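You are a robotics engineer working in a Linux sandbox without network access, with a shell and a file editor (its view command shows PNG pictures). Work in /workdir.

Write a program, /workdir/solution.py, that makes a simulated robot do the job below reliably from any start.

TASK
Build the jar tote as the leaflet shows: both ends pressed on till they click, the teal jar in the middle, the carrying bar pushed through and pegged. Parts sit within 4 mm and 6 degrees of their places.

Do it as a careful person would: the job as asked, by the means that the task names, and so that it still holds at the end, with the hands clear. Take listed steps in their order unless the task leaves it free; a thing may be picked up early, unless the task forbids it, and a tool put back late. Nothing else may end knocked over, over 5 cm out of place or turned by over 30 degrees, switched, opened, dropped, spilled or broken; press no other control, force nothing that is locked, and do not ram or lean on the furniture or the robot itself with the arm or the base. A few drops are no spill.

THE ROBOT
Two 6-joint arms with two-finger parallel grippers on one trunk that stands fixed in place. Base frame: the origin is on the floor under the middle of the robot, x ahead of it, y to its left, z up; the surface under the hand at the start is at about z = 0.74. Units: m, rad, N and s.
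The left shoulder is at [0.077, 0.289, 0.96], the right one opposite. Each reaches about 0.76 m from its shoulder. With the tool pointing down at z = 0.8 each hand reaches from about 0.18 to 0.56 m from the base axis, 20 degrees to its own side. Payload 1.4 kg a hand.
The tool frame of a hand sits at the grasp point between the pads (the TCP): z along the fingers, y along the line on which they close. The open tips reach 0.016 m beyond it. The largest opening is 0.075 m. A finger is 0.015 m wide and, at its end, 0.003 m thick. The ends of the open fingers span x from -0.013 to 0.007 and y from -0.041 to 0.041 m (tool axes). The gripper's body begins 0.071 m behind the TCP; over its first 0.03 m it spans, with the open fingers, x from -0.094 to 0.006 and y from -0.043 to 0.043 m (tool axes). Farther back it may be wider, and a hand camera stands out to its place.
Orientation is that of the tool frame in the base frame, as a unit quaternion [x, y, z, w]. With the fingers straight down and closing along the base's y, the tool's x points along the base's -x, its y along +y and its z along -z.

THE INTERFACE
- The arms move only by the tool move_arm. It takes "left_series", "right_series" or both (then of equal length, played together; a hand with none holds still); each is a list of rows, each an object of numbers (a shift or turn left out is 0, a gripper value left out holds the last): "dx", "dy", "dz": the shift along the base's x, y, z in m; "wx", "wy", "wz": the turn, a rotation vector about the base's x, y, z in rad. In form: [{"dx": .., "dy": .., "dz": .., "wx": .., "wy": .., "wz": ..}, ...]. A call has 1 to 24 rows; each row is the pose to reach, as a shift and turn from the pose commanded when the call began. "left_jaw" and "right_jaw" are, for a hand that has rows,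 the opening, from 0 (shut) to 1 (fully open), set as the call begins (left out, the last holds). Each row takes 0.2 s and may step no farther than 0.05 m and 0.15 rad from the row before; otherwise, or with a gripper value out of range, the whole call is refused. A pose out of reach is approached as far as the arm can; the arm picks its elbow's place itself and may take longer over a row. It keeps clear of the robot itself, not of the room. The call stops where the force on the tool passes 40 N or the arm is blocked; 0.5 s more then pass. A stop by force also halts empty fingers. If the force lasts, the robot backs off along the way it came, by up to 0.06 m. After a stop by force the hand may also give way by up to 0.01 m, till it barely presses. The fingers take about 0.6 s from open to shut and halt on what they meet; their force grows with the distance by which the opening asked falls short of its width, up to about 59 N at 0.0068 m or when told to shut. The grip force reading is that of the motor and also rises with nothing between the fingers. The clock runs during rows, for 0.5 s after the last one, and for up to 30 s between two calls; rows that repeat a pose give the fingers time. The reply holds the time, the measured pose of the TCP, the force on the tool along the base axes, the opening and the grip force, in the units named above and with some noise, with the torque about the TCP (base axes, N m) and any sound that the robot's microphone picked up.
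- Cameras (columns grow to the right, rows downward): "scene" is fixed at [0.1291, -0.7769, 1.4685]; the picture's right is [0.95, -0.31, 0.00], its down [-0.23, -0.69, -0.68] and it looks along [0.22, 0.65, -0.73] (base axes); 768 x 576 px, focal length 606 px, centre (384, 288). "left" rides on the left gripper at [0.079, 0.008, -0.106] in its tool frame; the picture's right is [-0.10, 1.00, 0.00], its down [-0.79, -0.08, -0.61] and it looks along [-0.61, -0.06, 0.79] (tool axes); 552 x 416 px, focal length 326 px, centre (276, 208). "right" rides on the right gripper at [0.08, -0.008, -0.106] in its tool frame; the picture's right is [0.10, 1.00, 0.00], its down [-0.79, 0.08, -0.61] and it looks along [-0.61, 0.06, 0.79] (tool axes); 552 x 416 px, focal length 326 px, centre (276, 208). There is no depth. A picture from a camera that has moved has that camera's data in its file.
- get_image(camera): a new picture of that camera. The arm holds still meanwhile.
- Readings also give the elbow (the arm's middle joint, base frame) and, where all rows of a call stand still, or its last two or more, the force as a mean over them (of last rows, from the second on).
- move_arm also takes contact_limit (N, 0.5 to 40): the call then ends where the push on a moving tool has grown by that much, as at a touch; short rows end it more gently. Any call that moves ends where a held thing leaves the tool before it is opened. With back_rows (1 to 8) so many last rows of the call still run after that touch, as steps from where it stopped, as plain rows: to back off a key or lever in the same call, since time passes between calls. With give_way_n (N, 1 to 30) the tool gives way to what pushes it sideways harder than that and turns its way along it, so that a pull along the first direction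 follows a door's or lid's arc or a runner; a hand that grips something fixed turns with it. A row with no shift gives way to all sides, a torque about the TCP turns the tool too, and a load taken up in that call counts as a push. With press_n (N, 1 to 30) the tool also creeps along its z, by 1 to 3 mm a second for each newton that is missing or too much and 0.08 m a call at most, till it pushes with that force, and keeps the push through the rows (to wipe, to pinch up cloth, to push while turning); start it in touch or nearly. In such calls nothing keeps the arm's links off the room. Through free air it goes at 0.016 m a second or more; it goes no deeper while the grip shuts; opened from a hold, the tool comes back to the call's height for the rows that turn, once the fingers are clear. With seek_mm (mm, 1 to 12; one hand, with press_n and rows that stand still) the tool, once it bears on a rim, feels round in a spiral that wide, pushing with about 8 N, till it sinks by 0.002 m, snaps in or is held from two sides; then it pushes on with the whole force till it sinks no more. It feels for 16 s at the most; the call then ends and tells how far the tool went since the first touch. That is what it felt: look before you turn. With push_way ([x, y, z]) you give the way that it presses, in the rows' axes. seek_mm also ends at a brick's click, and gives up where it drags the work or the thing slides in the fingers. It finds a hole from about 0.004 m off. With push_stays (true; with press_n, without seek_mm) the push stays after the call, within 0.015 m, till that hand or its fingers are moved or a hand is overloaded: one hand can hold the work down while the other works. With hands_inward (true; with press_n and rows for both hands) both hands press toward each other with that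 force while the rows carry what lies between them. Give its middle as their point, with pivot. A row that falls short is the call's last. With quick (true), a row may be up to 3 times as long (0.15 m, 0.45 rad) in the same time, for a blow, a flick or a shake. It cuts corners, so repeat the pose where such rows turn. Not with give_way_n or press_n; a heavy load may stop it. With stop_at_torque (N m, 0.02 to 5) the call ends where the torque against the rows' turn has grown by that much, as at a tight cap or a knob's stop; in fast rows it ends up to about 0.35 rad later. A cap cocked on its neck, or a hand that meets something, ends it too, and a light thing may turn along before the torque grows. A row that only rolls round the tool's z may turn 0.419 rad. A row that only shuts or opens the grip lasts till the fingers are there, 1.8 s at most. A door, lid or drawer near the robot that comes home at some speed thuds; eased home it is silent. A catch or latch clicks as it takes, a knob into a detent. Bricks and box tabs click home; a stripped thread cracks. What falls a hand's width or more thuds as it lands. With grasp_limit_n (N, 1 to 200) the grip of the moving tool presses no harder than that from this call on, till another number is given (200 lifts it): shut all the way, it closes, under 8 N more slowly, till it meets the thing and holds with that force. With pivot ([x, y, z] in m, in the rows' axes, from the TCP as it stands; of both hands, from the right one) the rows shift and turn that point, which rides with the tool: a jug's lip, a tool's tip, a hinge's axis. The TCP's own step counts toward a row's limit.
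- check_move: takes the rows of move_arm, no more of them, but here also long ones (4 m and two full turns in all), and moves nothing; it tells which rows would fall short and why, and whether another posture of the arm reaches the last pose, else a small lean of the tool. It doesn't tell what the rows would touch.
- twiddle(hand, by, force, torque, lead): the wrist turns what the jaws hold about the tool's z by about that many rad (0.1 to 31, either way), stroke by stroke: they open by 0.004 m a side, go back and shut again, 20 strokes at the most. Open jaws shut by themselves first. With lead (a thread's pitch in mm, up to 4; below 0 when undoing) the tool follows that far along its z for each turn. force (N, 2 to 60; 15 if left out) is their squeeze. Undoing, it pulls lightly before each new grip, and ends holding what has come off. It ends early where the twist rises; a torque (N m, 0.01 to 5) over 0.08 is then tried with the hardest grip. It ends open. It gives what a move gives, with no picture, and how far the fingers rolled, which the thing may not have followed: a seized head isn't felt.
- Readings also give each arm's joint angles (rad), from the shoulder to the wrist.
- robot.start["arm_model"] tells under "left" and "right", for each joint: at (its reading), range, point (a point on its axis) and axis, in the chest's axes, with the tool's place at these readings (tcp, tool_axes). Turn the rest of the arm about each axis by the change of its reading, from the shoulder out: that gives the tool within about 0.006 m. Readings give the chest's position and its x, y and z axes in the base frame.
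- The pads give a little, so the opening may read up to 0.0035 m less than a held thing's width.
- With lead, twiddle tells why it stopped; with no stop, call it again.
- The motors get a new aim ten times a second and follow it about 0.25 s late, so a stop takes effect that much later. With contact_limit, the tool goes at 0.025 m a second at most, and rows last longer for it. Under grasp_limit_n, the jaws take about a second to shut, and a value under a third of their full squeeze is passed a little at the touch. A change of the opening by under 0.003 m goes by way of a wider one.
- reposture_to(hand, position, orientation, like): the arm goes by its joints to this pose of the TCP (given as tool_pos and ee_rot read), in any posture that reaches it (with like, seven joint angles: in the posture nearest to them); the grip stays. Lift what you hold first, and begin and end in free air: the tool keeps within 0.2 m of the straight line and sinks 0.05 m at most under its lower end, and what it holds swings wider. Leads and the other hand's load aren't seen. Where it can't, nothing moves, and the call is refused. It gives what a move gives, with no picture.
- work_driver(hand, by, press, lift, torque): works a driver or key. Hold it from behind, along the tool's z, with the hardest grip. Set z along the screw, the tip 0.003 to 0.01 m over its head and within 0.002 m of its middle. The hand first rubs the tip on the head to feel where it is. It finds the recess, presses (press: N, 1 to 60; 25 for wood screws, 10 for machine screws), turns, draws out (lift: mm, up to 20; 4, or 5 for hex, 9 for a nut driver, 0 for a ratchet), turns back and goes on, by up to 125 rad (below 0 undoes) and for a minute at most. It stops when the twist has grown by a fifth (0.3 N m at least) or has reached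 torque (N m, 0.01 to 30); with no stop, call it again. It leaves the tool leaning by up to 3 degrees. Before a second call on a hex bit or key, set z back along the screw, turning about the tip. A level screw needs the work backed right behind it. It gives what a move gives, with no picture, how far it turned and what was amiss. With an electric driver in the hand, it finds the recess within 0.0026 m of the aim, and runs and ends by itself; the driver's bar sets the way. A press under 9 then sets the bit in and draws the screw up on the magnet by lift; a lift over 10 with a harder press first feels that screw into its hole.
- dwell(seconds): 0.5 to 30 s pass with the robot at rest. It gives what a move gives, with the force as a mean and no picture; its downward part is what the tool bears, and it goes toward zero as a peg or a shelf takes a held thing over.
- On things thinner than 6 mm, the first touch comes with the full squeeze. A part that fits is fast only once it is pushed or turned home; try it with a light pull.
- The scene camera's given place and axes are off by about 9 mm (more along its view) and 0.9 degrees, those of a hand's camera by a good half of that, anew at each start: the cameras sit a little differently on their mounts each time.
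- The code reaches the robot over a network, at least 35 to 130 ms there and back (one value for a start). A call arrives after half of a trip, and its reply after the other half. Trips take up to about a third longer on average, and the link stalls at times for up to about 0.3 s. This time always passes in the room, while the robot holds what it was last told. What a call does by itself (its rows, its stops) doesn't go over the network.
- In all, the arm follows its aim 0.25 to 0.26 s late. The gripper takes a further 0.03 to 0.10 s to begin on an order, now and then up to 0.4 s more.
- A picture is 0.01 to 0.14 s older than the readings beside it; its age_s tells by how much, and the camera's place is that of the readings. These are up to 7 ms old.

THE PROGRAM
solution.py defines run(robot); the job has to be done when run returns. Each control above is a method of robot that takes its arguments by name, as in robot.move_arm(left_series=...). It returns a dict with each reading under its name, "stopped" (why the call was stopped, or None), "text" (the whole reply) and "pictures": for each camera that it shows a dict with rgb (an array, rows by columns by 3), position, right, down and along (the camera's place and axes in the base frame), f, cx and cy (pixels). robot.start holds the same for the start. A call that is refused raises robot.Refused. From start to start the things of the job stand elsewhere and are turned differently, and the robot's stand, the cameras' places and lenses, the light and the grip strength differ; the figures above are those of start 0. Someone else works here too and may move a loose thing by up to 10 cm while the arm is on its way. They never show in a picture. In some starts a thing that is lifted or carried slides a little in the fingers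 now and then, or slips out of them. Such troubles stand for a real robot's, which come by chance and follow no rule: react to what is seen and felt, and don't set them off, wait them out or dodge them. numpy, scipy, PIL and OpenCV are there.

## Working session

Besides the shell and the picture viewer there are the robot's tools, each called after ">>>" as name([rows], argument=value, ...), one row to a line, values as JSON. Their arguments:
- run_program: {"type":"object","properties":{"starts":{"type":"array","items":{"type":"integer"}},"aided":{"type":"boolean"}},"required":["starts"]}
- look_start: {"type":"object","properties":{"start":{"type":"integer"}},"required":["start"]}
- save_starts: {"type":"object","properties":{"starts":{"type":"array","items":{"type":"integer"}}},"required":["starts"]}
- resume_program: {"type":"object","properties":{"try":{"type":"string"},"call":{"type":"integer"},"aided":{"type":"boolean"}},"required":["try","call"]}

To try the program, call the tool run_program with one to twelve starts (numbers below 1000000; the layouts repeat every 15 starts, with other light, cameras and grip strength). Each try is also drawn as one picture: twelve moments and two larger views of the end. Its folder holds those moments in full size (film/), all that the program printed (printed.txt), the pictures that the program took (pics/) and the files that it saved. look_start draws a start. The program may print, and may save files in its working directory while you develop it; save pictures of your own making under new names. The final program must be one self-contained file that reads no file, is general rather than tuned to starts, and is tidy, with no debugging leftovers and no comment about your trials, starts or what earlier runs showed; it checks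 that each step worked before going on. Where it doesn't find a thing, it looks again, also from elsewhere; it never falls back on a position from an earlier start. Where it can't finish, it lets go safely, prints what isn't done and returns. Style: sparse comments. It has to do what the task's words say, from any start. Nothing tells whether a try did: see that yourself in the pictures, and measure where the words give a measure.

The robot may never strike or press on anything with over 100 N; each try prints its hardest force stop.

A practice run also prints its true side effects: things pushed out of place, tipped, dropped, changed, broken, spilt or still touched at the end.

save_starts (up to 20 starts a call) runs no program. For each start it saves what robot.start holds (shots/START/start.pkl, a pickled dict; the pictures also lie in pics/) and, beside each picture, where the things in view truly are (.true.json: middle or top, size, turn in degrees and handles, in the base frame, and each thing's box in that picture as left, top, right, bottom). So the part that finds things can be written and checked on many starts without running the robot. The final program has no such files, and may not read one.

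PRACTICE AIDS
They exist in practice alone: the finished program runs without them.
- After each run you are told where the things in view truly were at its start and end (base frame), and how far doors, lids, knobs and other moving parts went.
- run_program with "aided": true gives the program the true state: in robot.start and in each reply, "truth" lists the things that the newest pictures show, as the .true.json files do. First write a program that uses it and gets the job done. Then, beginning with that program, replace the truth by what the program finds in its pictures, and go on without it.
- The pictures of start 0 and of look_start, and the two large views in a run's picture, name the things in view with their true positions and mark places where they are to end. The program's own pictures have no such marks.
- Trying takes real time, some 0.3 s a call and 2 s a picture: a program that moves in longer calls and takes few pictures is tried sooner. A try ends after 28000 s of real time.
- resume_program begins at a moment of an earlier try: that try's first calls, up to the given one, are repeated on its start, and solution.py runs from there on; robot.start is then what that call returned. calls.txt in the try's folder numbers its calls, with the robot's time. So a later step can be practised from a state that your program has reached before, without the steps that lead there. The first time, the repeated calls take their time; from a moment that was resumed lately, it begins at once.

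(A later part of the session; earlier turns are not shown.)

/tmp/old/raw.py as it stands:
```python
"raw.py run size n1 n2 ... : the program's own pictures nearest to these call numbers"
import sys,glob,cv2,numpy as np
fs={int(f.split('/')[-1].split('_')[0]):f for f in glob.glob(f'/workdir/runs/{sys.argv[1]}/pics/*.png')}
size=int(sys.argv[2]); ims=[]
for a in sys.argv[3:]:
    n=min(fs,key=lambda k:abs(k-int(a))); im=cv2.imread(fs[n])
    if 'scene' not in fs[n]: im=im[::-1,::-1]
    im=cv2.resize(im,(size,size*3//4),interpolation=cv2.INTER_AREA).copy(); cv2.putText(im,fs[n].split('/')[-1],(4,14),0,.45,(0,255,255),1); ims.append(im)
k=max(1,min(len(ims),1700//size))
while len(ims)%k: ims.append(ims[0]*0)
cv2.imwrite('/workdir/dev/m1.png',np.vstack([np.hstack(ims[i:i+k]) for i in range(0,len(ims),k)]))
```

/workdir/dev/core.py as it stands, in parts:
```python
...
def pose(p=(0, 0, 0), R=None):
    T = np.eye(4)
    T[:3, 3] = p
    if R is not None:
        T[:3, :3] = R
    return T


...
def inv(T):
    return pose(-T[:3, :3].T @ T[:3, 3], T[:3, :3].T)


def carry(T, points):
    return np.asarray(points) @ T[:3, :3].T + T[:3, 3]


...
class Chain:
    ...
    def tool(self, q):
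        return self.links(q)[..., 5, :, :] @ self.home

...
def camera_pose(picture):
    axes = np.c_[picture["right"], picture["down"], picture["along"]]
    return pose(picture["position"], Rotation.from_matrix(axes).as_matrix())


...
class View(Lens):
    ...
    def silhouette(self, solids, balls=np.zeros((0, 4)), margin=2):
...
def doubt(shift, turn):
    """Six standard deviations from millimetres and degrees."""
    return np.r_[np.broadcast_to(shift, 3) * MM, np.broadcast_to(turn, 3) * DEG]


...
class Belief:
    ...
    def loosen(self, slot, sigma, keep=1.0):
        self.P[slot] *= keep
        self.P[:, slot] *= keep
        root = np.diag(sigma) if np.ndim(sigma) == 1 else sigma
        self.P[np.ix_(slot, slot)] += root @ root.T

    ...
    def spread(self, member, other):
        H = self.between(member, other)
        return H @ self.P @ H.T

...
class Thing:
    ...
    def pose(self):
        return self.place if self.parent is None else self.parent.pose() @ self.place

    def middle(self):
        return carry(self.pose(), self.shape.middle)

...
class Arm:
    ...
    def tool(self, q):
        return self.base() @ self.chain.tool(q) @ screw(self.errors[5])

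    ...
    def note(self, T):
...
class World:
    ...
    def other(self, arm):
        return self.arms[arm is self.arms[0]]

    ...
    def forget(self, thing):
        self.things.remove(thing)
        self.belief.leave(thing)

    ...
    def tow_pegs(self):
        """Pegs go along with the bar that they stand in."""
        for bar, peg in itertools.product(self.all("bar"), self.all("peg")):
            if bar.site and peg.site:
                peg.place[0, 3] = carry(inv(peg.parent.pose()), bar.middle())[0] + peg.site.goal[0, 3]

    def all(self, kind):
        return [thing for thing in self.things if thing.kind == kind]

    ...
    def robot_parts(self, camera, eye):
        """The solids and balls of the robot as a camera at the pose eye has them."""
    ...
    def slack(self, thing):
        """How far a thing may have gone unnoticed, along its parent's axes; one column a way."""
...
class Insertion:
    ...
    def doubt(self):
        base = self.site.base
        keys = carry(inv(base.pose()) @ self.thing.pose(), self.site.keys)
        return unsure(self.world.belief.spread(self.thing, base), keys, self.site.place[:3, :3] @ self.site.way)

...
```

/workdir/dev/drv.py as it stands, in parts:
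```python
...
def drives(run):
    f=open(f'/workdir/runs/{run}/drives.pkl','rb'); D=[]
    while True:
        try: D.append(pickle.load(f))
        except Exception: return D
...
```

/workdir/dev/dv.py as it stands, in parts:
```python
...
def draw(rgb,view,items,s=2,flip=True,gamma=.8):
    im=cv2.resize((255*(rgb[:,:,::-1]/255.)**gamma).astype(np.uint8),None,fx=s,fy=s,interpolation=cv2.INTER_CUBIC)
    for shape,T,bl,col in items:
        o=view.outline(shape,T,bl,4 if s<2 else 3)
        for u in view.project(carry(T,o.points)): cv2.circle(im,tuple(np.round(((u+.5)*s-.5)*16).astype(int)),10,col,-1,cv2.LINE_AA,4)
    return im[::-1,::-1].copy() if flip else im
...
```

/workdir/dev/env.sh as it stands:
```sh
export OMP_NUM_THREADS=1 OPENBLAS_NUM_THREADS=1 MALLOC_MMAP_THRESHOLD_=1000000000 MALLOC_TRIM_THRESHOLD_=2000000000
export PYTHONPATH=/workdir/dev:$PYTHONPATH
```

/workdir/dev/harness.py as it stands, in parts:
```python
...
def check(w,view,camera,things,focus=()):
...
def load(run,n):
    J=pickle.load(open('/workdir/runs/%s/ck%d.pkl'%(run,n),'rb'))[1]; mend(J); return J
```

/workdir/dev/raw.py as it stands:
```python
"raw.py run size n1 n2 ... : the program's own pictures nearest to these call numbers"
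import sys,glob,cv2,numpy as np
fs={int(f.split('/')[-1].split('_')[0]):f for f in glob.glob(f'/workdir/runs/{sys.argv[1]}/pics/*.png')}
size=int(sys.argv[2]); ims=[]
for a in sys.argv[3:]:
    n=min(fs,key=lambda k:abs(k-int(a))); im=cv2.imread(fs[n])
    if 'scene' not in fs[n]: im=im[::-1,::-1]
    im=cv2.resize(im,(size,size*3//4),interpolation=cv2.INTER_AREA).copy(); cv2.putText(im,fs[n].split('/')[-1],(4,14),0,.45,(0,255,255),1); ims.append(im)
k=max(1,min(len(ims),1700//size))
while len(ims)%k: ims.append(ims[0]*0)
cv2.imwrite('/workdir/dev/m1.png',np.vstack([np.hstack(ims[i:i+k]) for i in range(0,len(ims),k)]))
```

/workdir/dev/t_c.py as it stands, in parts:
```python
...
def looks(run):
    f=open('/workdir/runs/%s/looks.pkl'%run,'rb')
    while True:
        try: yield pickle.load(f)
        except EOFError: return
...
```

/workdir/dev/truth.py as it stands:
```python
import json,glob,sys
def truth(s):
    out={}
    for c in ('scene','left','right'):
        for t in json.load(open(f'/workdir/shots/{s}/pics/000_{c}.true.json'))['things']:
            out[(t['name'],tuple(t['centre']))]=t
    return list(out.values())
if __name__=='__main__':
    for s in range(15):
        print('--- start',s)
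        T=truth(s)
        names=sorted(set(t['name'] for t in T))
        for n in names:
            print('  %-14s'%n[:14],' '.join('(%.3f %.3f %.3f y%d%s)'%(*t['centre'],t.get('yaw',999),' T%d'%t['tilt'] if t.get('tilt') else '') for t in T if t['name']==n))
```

View /workdir/dev/m1.png

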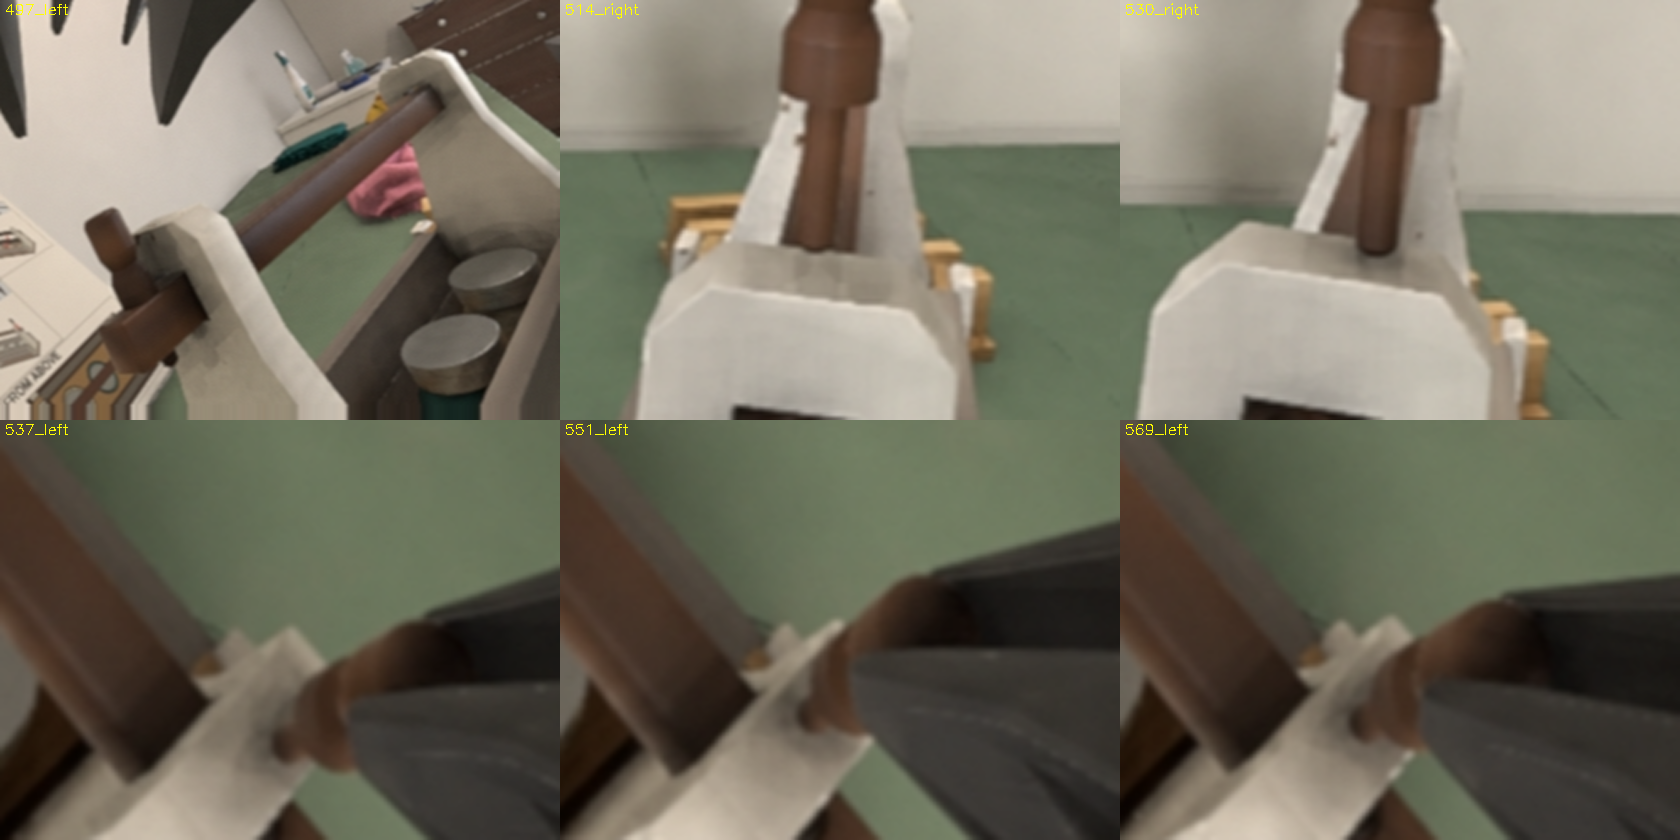

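```bash
cd /workdir/dev; . ./env.sh; ls ../runs/037_start254/pics/*.png | awk -F/ '{printf "%s ", $5}' | sed 's/.png//g' | tr ' ' '\n' | awk -F_ '$1>380' | tr '\n' ' '; python raw.py 037_start254 280 $(ls ../runs/037_start254/pics/*.png | awk -F/ '{print $5}' | awk -F_ '$1>400 {print $1+0}' | awk 'NR%3==0' | head -36)
```

```text
383_right 384_left 392_right 394_right 397_right 398_right 400_right 402_right 405_right 409_right 414_right 418_right 423_left 425_left 433_left 436_left 438_left 441_right 456_right 458_left 459_right 463_right 475_right 479_right 481_left 482_right 484_right 489_right 492_right 495_right 497_left 498_right 502_right 509_right 512_right 515_right 518_right 521_right 523_left 524_right 539_right 541_left 542_right 545_right 549_right 552_right 555_right 557_right 559_left 565_left 569_left 574_right 576_right 579_right 580_right 582_right 584_right 586_right 590_right 594_right 596_right 600_right 603_right 605_right 608_left 612_left 615_left 617_left 619_left 623_right 624_left 631_left 633_left 640_left 643_left 647_left 653_right 655_right 662_right 666_right 668_right 670_right 673_right 676_right 679_right 681_right 683_right 687_right 693_left 698_right 
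```

View /workdir/dev/m1.png

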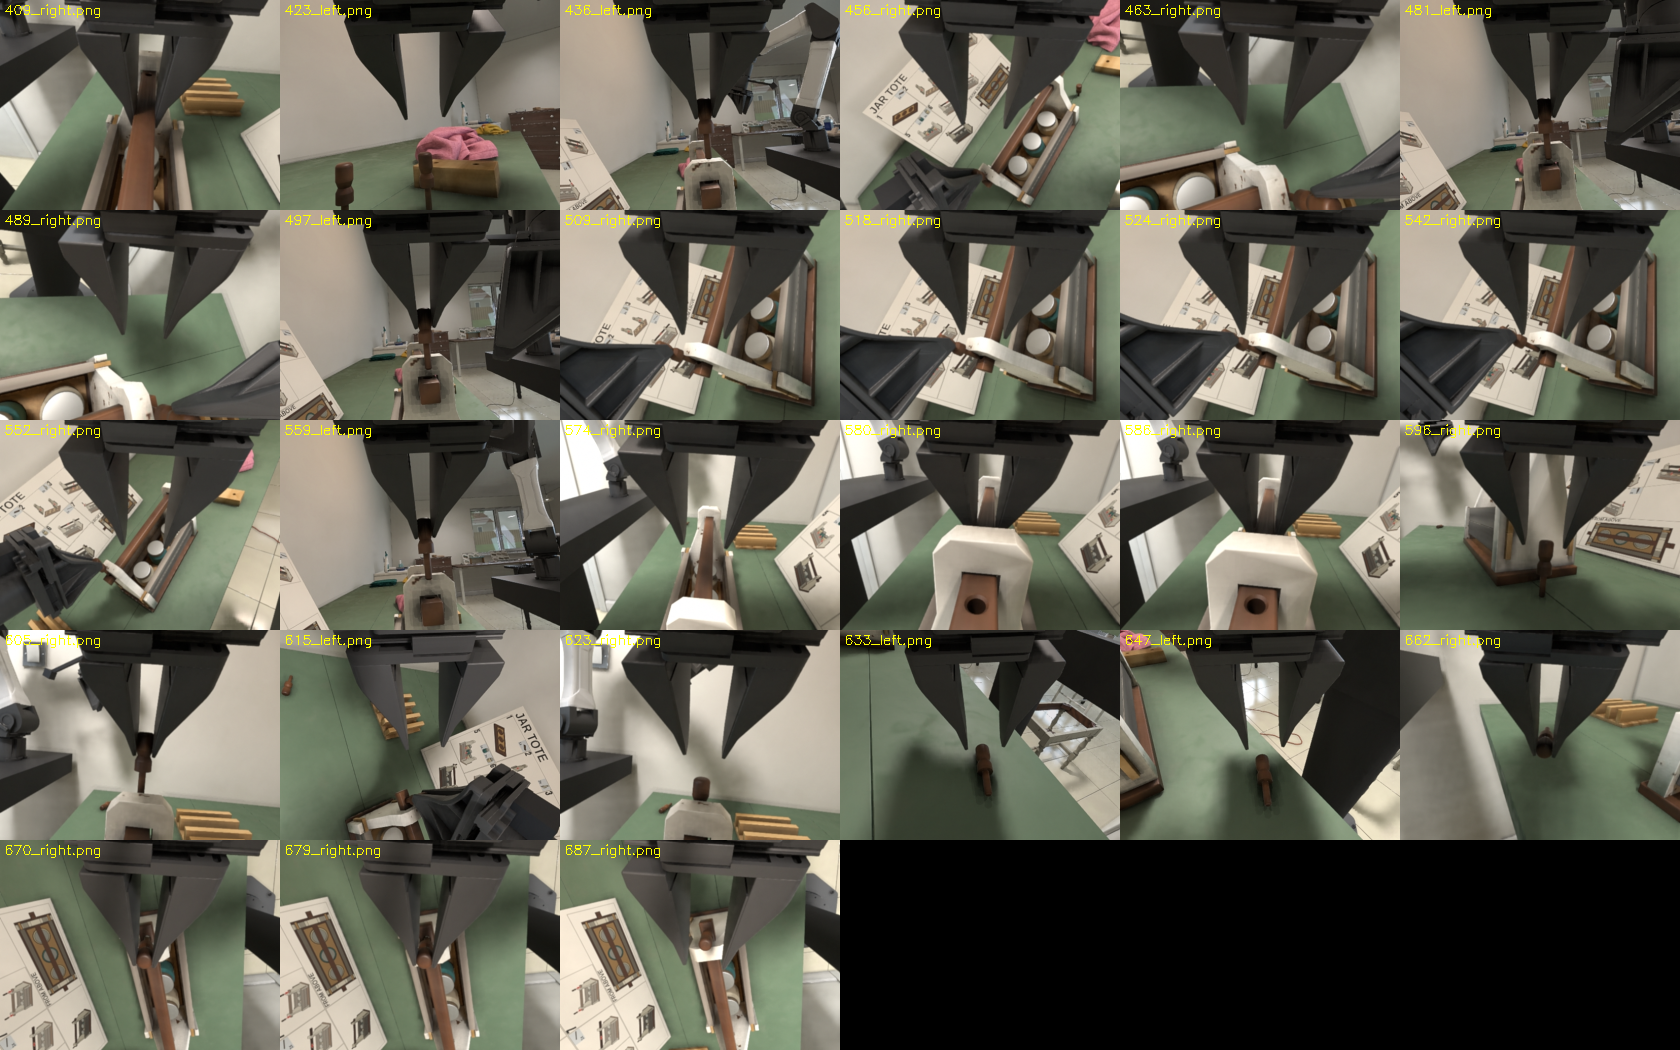

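```bash
cd /workdir/dev; . ./env.sh; cat > t_bx.py <<'E'
from t_c import *
for run in sys.argv[1:]:
    out=[]; ftrue=None
    for L in looks(run):
        th=L['things']; fl=[t for t in th if t[0]=='floor']; bar=[t for t in th if t[0]=='bar']
        tr={}
        for t in L['truth'] or []: tr.setdefault(t['name'],[]).append(t)
        if 'tote floor' in tr: ftrue=tr['tote floor'][0]
        if not fl or not bar: continue
        F=fl[0][2]; b=inv(F)@bar[0][2]
        if abs(b[0,3])>.03 or b[2,3]<.15 or 'carrying bar' not in tr: continue
        if not any(t[0]=='peg' and t[4] for t in th): continue
        d=(L['eye']@F)[:3,0]; true=(np.array(tr['carrying bar'][0]['centre'])-ftrue['centre'])@d
        out.append((L['n'],b[0,3]*1e3,true*1e3))
    o=np.array(out)
    if len(o): e=o[:,1]-o[:,2]; i=abs(e).argmax(); print(run,len(o),'worst err %.1f at %d'%(e[i],o[i,0]),'true range %.1f %.1f'%(o[:,2].min(),o[:,2].max()),'belief %.1f %.1f'%(o[:,1].min(),o[:,1].max()))
E
python t_bx.py $(ls ../runs | grep -E '^03[4568]_')
```

```text
034_start211 23 worst err -1.2 at 480 true range -1.0 1.0 belief -2.0 1.6
034_start214 26 worst err -3.6 at 473 true range -0.6 3.6 belief -1.1 2.6
034_start215 33 worst err 3.1 at 460 true range -2.9 0.2 belief -2.8 1.3
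034_start216 65 worst err -1.0 at 484 true range -3.0 0.9 belief -4.0 1.5
034_start217 25 worst err 1.3 at 477 true range -2.9 -0.9 belief -3.2 -0.5
034_start218 27 worst err -3.5 at 366 true range -0.1 6.9 belief -0.8 6.9
034_start219 26 worst err 1.3 at 524 true range -2.2 2.8 belief -2.0 3.3
034_start220 30 worst err 2.0 at 384 true range -1.0 2.1 belief -0.7 1.7
034_start221 24 worst err -1.0 at 423 true range -1.9 0.1 belief -2.6 -0.4
034_start222 24 worst err -1.3 at 396 true range 0.1 3.3 belief -0.6 2.5
035_start223 51 worst err -5.7 at 344 true range 1.1 7.2 belief 0.1 7.8
035_start224 24 worst err 3.8 at 374 true range -3.0 1.0 belief -1.3 1.4
035_start225 29 worst err -4.0 at 444 true range -0.1 4.0 belief -0.2 3.7
035_start226 54 worst err 4.2 at 525 true range -3.8 0.2 belief -2.1 1.4
035_start227 28 worst err -1.6 at 377 true range -0.9 4.2 belief -1.9 4.9
035_start228 23 worst err 4.2 at 461 true range -4.2 -0.2 belief -3.0 0.3
035_start229 27 worst err -1.4 at 492 true range -0.6 5.0 belief -1.4 4.3
035_start230 36 worst err -2.4 at 454 true range -3.0 2.1 belief -3.9 0.8
035_start231 25 worst err 2.3 at 425 true range -1.9 0.1 belief -2.3 0.8
035_start232 24 worst err 1.5 at 493 true range -3.1 1.0 belief -2.3 0.8
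035_start233 40 worst err 12.8 at 388 true range -12.0 -0.0 belief -11.0 0.7
035_start234 29 worst err 1.0 at 382 true range -0.8 2.2 belief -1.1 1.8
036_start235 32 worst err 1.5 at 344 true range -1.0 3.0 belief -1.3 2.5
036_start236 30 worst err 1.8 at 442 true range -3.0 0.1 belief -2.0 0.6
036_start237 30 worst err -2.1 at 403 true range -0.1 5.3 belief -0.7 4.6
036_start238 24 worst err 2.5 at 406 true range -5.1 0.0 belief -4.9 -0.1
036_start239 27 worst err 1.4 at 410 true range -2.0 2.1 belief -1.1 3.4
036_start240 30 worst err -1.5 at 442 true range -2.0 1.1 belief -2.5 1.4
036_start241 22 worst err -0.8 at 450 true range -0.8 1.2 belief -0.2 1.3
036_start242 23 worst err -1.5 at 410 true range -1.0 1.1 belief -1.2 1.3
036_start243 26 worst err 2.1 at 422 true range -2.1 1.0 belief -1.7 1.3
036_start244 26 worst err 1.5 at 435 true range -2.2 1.4 belief -1.6 2.2
036_start245 22 worst err 1.8 at 399 true range -4.9 -0.9 belief -3.7 0.9
036_start246 39 worst err -1.5 at 462 true range -1.9 1.1 belief -2.5 0.2
038_start252 25 worst err -2.2 at 408 true range -0.4 1.1 belief -2.0 0.9
038_start254 103 worst err 2.8 at 456 true range -1.9 1.1 belief -2.6 3.1
```

```bash
cd /workdir/dev; . ./env.sh; cat > t_tr.py <<'E'
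from dv import *
import sys,pickle
np.set_printoptions(precision=1,suppress=True,linewidth=200)
TR=[];MS=[]
for run in sys.argv[1:]:
    f=open('/workdir/runs/%s/drives.pkl'%run,'rb')
    while True:
        try: d=pickle.load(f)
        except EOFError: break
        TR.append(d['trail'])
        if d['free']: MS.append(d['path'][-1]-d['q'])
TR=np.array(TR)*1e3; MS=np.array(MS)*1e3
for p in (0,0.1,1,50,99,99.9,100): print(p,np.percentile(TR[:,:,0],p,0),np.percentile(TR[:,:,1],p,0),np.percentile(MS,p,0))
E
python t_tr.py $(ls ../runs | grep -E '^03[4568]_'); df -h /workdir | tail -1
```

```text
0 [-17.2 -25.  -32.7 -26.3 -22.  -16.6] [ 2.3 -0.1 -0.5  2.3  1.9  2. ] [-18.8 -22.4 -42.2 -28.3 -28.6 -20.7]
0.1 [-13.3 -20.6 -28.8 -21.1 -12.7 -12.9] [2.5 0.1 0.7 2.7 2.1 2.2] [ -9.6 -16.  -27.1 -22.8 -15.5 -13.5]
1 [ -5.1 -12.  -17.6 -14.7  -7.   -7.7] [2.8 0.8 1.2 3.6 2.9 2.8] [ -6.4 -10.9 -16.6 -16.5 -10.2  -9.7]
50 [ 0.1 -2.5 -1.8 -0.6  0.4 -0.1] [4.3 2.  3.4 5.3 5.2 4.5] [-0.   0.1 -0.1 -0.1  0.  -0. ]
99 [ 4.8  3.5  9.9 11.6 10.9  5.7] [5.5 3.8 6.  7.3 7.  5.9] [ 6.1 10.8 16.5 15.5 10.8  9.6]
99.9 [ 7.   6.7 21.  16.8 20.6  9.3] [5.8 4.2 7.6 7.7 7.6 6.3] [ 9.6 17.1 27.2 25.3 18.5 13.9]
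100 [10.2  8.5 28.6 17.9 27.4 10.4] [6.2 5.1 7.9 7.9 7.7 6.6] [15.6 22.3 42.3 34.2 40.  18.6]
/dev/vda        252G   13G   69G  16% /
```

```bash
cd /workdir/dev; . ./env.sh; cat > crop.py <<'E'
"crop.py run size name:x,y,half ..."
import cv2,numpy as np,sys,glob
P='/workdir/runs/%s/pics/'%sys.argv[1]; size=int(sys.argv[2]); ims=[]
for a in sys.argv[3:]:
    n,r=a.split(':'); x,y,h=map(float,r.split(',')); f=glob.glob(P+'%03d_*.png'%int(n))[0]
    im=cv2.imread(f)[::-1,::-1]; H,W=im.shape[:2]
    c=cv2.getRectSubPix(np.ascontiguousarray(im),(int(2*h*W),int(1.5*h*W)),(x*W,y*H)); c=cv2.resize(c,(size,size*3//4),interpolation=cv2.INTER_CUBIC); cv2.putText(c,f.split('/')[-1],(4,14),0,.5,(0,255,255),1); ims.append(c)
k=max(1,min(len(ims),1700//size))
while len(ims)%k: ims.append(ims[0]*0)
cv2.imwrite('/workdir/dev/m1.png',np.vstack([np.hstack(ims[i:i+k]) for i in range(0,len(ims),k)]))
E
python crop.py 037_start254 420 414:.5,.5,.5 418:.5,.5,.5 436:.52,.75,.17 438:.52,.75,.17 441:.52,.8,.15 456:.52,.8,.15 458:.52,.75,.17 459:.52,.8,.15 463:.7,.85,.2 475:.7,.85,.2 479:.7,.85,.2 482:.7,.85,.2; cd ../runs/037_start254; for n in 436_left 438_left 458_left 481_left 497_left; do cut -c1-40 pics/$n.json; done
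```

```text
{"position": [0.4264, 0.1978, 0.9542], "
{"position": [0.4275, 0.2008, 0.9439], "
{"position": [0.4294, 0.1896, 0.9414], "
{"position": [0.4293, 0.1805, 0.9408], "
{"position": [0.4302, 0.1686, 0.9436], "
```

View /workdir/dev/m1.png

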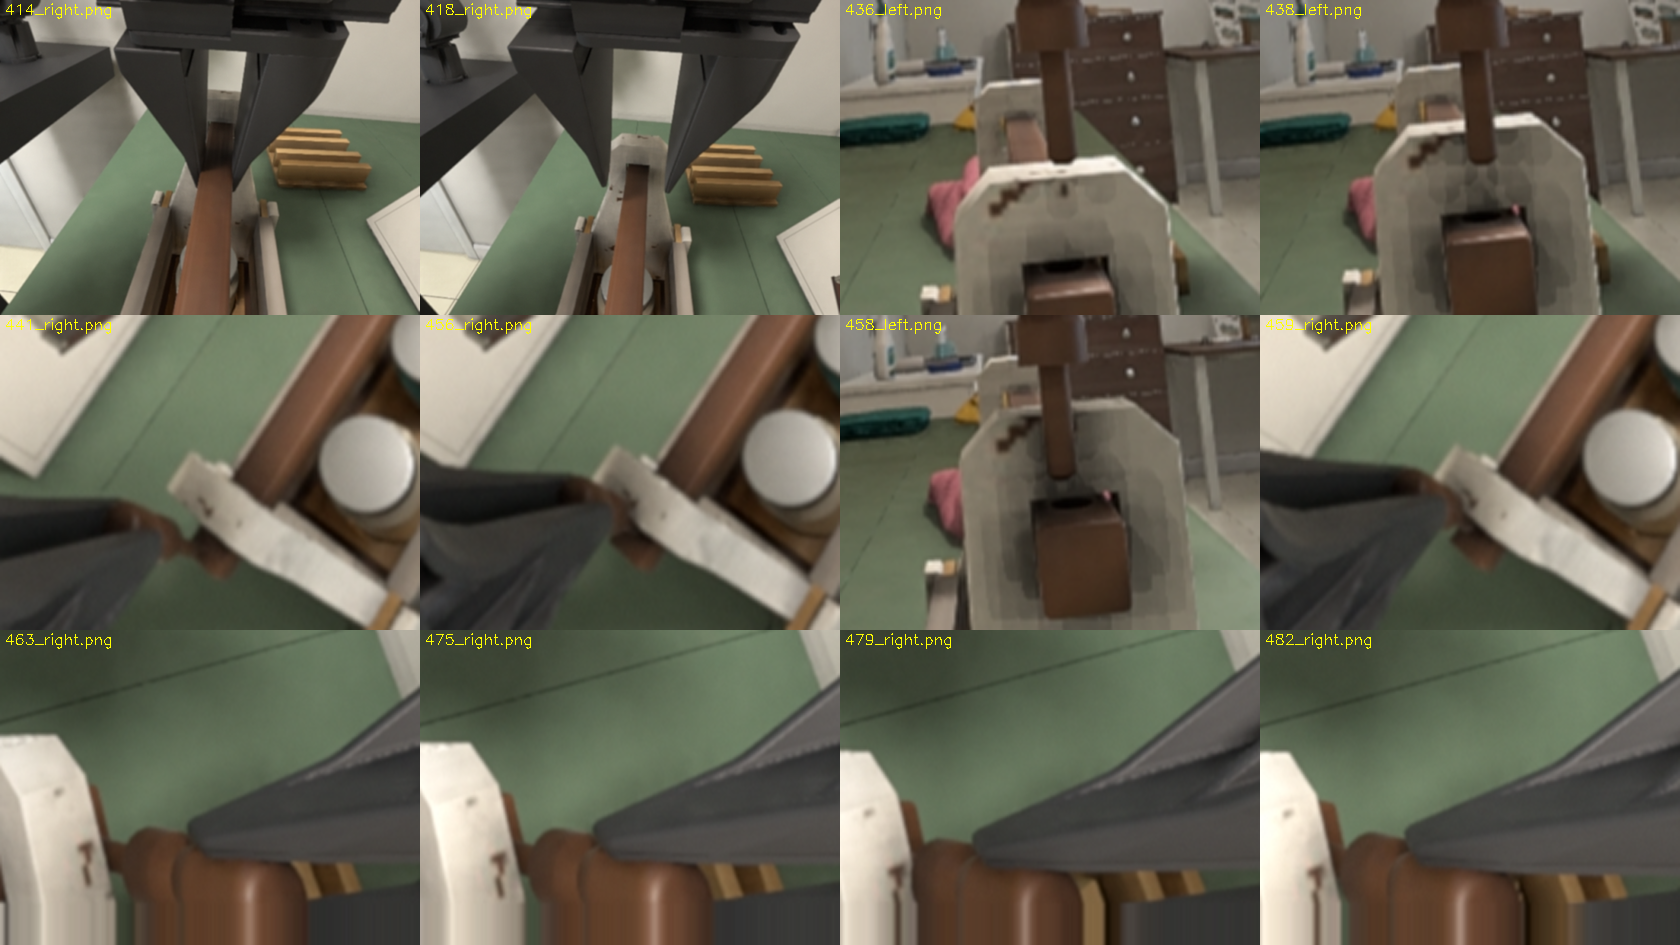

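```bash
cd /workdir/dev; . ./env.sh; cat dv.py | head -40; cat > t_fit37.py <<'E'
from harness import *
import json,glob,sys
from looks import draw
core.trace=lambda *a: None
World.check=harness_check=__import__('harness')._check
st,ckn=sys.argv[1],int(sys.argv[2]); J=load('038_start'+st,ckn); w=J.world; ims=[]
for p in w.all('peg'):
    if not p.site: 
        for a in w.arms:
            if a.held is p: a.held=None
        w.forget(p)
floor,=w.all('floor'); bar,=w.all('bar'); ends=w.all('end')
w.belief.loosen(floor.slot,doubt((4,4,0),(0,0,1)))
for n in sys.argv[3:]:
    f=glob.glob('/workdir/runs/037_start%s/pics/%s_*.png'%(st,n))[0]; p=json.load(open(f[:-4]+'.json')); p['rgb']=cv2.imread(f)[:,:,::-1].copy()
    arm=w.arms['right' in f]; cam=arm.camera; arm.note(camera_pose(p)@inv(cam.given)); o=w.other(arm); o.note(o.chain.tool(o.rest))
    view=View(p,cam.table); view.covered=view.silhouette(*w.robot_parts(cam,cam.pose()))
    w.belief.loosen(floor.slot,doubt((2,2,0),(0,0,.5))); w.belief.loosen(bar.slot,doubt((4,0.1,.1),.01))
    for e in ends: w.belief.loosen(e.slot,w.slack(e)/3)
    for _ in range(2): w.tow_pegs(); seen=w.check(view,cam,[floor,bar]+ends,[floor,bar]+ends)
    H=w.belief.spread(bar,floor)
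    print(n,[t.kind for t in seen],'bar x %.1f sd %.1f'%(bar.place[0,3]*1e3,H[0,0]**.5*1e3),'ends at top',[round(carry(e.place,(0,0,.171))[0]*1e3,1) for e in ends],floor.middle().round(3),floor.pose()[:2,0].round(2))
    e=inv(cam.pose()); items=[(t.shape,e@t.pose(),([(u.shape,e@u.pose(),.0007) for u in w.things if u is not t],np.zeros((0,4))),(0,255,255)) for t in [floor,bar]+ends]
    ims.append(cv2.resize(draw(p['rgb'],view,items,2,True),(800,600),interpolation=cv2.INTER_AREA))
while len(ims)%2: ims.append(ims[0]*0)
cv2.imwrite('m1.png',np.vstack([np.hstack(ims[i:i+2]) for i in range(0,len(ims),2)]))
E
ls ../runs/038_start254/ck*.pkl | sed 's/.*ck//' | sort -n | tr '\n' ' '; python t_fit37.py 254 405 418 436 441 456;  python t_fit37.py 252 393 494 497 514 537
```

```text
from core import *
import pickle,json
from truth import truth
from mont import mont
np.set_printoptions(precision=2,suppress=True,linewidth=200)
U6=np.repeat([MM,DEG],3)
KIND={'tote floor':'floor','tote end':'end','side slat':'slat','carrying bar':'bar','painted jar':'jar','turned peg':'peg','slotted stand':'stand','peg block':'block'}
def things_of(tr):
    out=[[KIND[t['name']],flat(t['centre'][0],t['centre'][1],t['foot_top_z'][0]+(.008 if 'bar' in t['name'] else 0),t['yaw']*DEG)] for t in tr if t['name'] in KIND]
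    jars=[o for o in out if o[0]=='jar']
    if len(jars)==3: min(jars,key=lambda o:o[1][0,3])[0]='teal jar'
    return out
def campose(p): return pose(p['position'],Rotation.from_matrix(np.c_[p['right'],p['down'],p['along']]).as_matrix())
def start(st): return pickle.load(open(f'/workdir/shots/{st}/start.pkl','rb'))
TABLE0=np.array([-.25,-.23,4.86],np.float32)
NOB=np.zeros((0,4))
def draw(rgb,view,items,s=2,flip=True,gamma=.8):
    im=cv2.resize((255*(rgb[:,:,::-1]/255.)**gamma).astype(np.uint8),None,fx=s,fy=s,interpolation=cv2.INTER_CUBIC)
    for shape,T,bl,col in items:
        o=view.outline(shape,T,bl,4 if s<2 else 3)
        for u in view.project(carry(T,o.points)): cv2.circle(im,tuple(np.round(((u+.5)*s-.5)*16).astype(int)),10,col,-1,cv2.LINE_AA,4)
    return im[::-1,::-1].copy() if flip else im
def ba_terms(v,shape,T,bl,dE,reach=2.5,width=.7):
    "slopes wrt pose and wrt shape parameters (dE: list of edge-array derivatives), misses, weights"
    o=v.outline(shape,T,bl)
    if len(o.points)<8: return None
    u=v.project(carry(T,o.points)); off,w=v.edges(u,o,reach)
    odds=w*np.exp(-.5*(off/width)**2); share=odds/(odds.sum(1,keepdims=True)+.12); W=share.sum(1)
    miss=(share*off).sum(1)/np.maximum(W,1e-9); S=v.slopes(o,T)
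    E=np.array(shape.edges)[o.group]; t=(norm(o.points-E[:,:3])/norm(E[:,3:6]-E[:,:3]))[:,None]
    D=np.array([(((d[o.group,:3]*(1-t)+d[o.group,3:6]*t)@T[:3,:3].T)*S[:,:3]).sum(1) for d in dE]).T.reshape(len(u),-1)
    X=carry(T,o.points); ed=np.array(shape.edges)[o.group]; tang=unit(np.cross(X,(ed[:,3:6]-ed[:,:3])@T[:3,:3].T))@T[:3,:3]
    ow=ed[:,6:9]+ed[:,9:12]; tang*=np.sign((tang*ow).sum(1))[:,None]; shift=np.where(o.rim[:,None],tang,unit(ow))-ow
    D=D+np.array([d[o.group,13] for d in dE]).T*((shift@T[:3,:3].T)*S[:,:3]).sum(1)[:,None]
    return S,D,miss,W*v.trust(o,T),o
27.pkl 37.pkl 62.pkl 74.pkl 87.pkl 97.pkl 115.pkl 126.pkl 146.pkl 158.pkl 177.pkl 186.pkl 208.pkl 219.pkl 247.pkl 259.pkl 272.pkl 282.pkl 302.pkl 311.pkl 338.pkl 349.pkl 378.pkl 385.pkl 396.pkl 405.pkl 427.pkl 439.pkl 468.pkl 741.pkl 866.pkl 986.pkl 1104.pkl 1239.pkl 1356.pkl 418 ['floor', 'end', 'bar'] bar x 1.4 sd 4.3 ends at top [np.float64(115.1), np.float64(-114.6)] [ 0.42 -0.08  0.75] [-0.01 -1.  ]
436 ['end', 'bar', 'end', 'floor'] bar x 0.6 sd 1.6 ends at top [np.float64(113.7), np.float64(-115.4)] [ 0.42 -0.08  0.75] [-0. -1.]
441 ['floor', 'bar', 'end', 'end'] bar x -1.6 sd 0.4 ends at top [np.float64(115.2), np.float64(-114.7)] [ 0.42 -0.08  0.75] [ 0. -1.]
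456 ['floor', 'bar', 'end', 'end'] bar x 1.3 sd 0.4 ends at top [np.float64(115.1), np.float64(-114.5)] [ 0.42 -0.08  0.75] [ 0. -1.]
494 ['floor', 'bar', 'end'] bar x 1.0 sd 0.4 ends at top [np.float64(114.9), np.float64(-115.8)] [0.32 0.02 0.75] [-0.39 -0.92]
497 ['floor', 'bar', 'end', 'end'] bar x -0.4 sd 0.4 ends at top [np.float64(106.6), np.float64(-108.2)] [0.32 0.03 0.75] [-0.42 -0.91]
514 ['end', 'end', 'bar', 'floor'] bar x -2.9 sd 0.9 ends at top [np.float64(114.9), np.float64(-110.8)] [0.32 0.02 0.75] [-0.4  -0.92]
537 ['floor', 'bar', 'end', 'end'] bar x -4.1 sd 0.3 ends at top [np.float64(117.0), np.float64(-116.7)] [0.32 0.03 0.75] [-0.39 -0.92]
```

View /workdir/dev/m1.png

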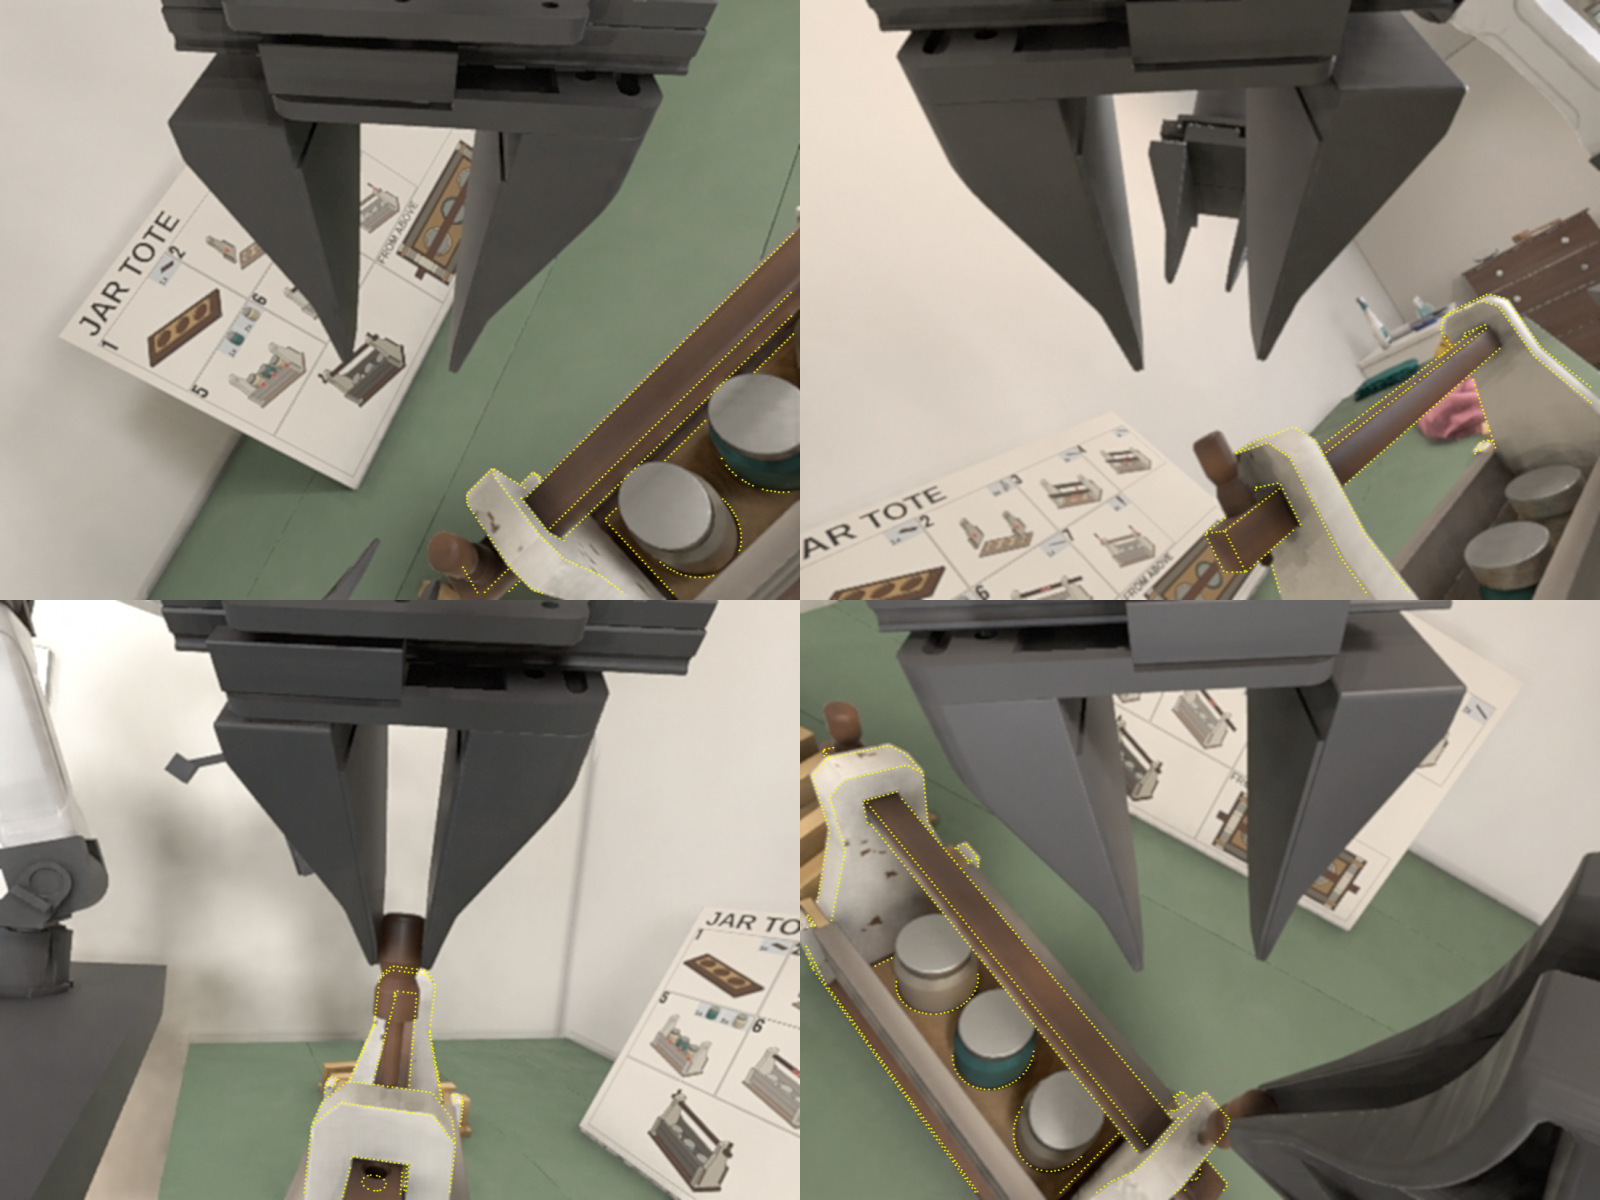

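```bash
cd /workdir/dev; . ./env.sh; sed -i 's/ims.append(cv2.resize(draw(p\[.rgb.\],view,items,2,True),(800,600),interpolation=cv2.INTER_AREA))/im=draw(p["rgb"],view,items,5,True); ims.append(im[-720:-120,1030:1830].copy())/' t_fit37.py; python t_fit37.py 254 405 436 438 441 456
```

```text
436 ['end', 'bar', 'end', 'floor'] bar x 1.6 sd 1.6 ends at top [np.float64(113.7), np.float64(-115.1)] [ 0.42 -0.08  0.75] [-0. -1.]
438 ['end', 'bar', 'end', 'floor'] bar x 10.3 sd 1.3 ends at top [np.float64(111.0), np.float64(-116.4)] [ 0.42 -0.08  0.75] [-0. -1.]
441 ['floor', 'bar', 'end', 'end'] bar x 10.7 sd 0.4 ends at top [np.float64(115.1), np.float64(-114.7)] [ 0.42 -0.08  0.75] [ 0. -1.]
456 ['floor', 'bar', 'end', 'end'] bar x 10.7 sd 0.4 ends at top [np.float64(115.0), np.float64(-114.6)] [ 0.42 -0.08  0.75] [ 0. -1.]
```

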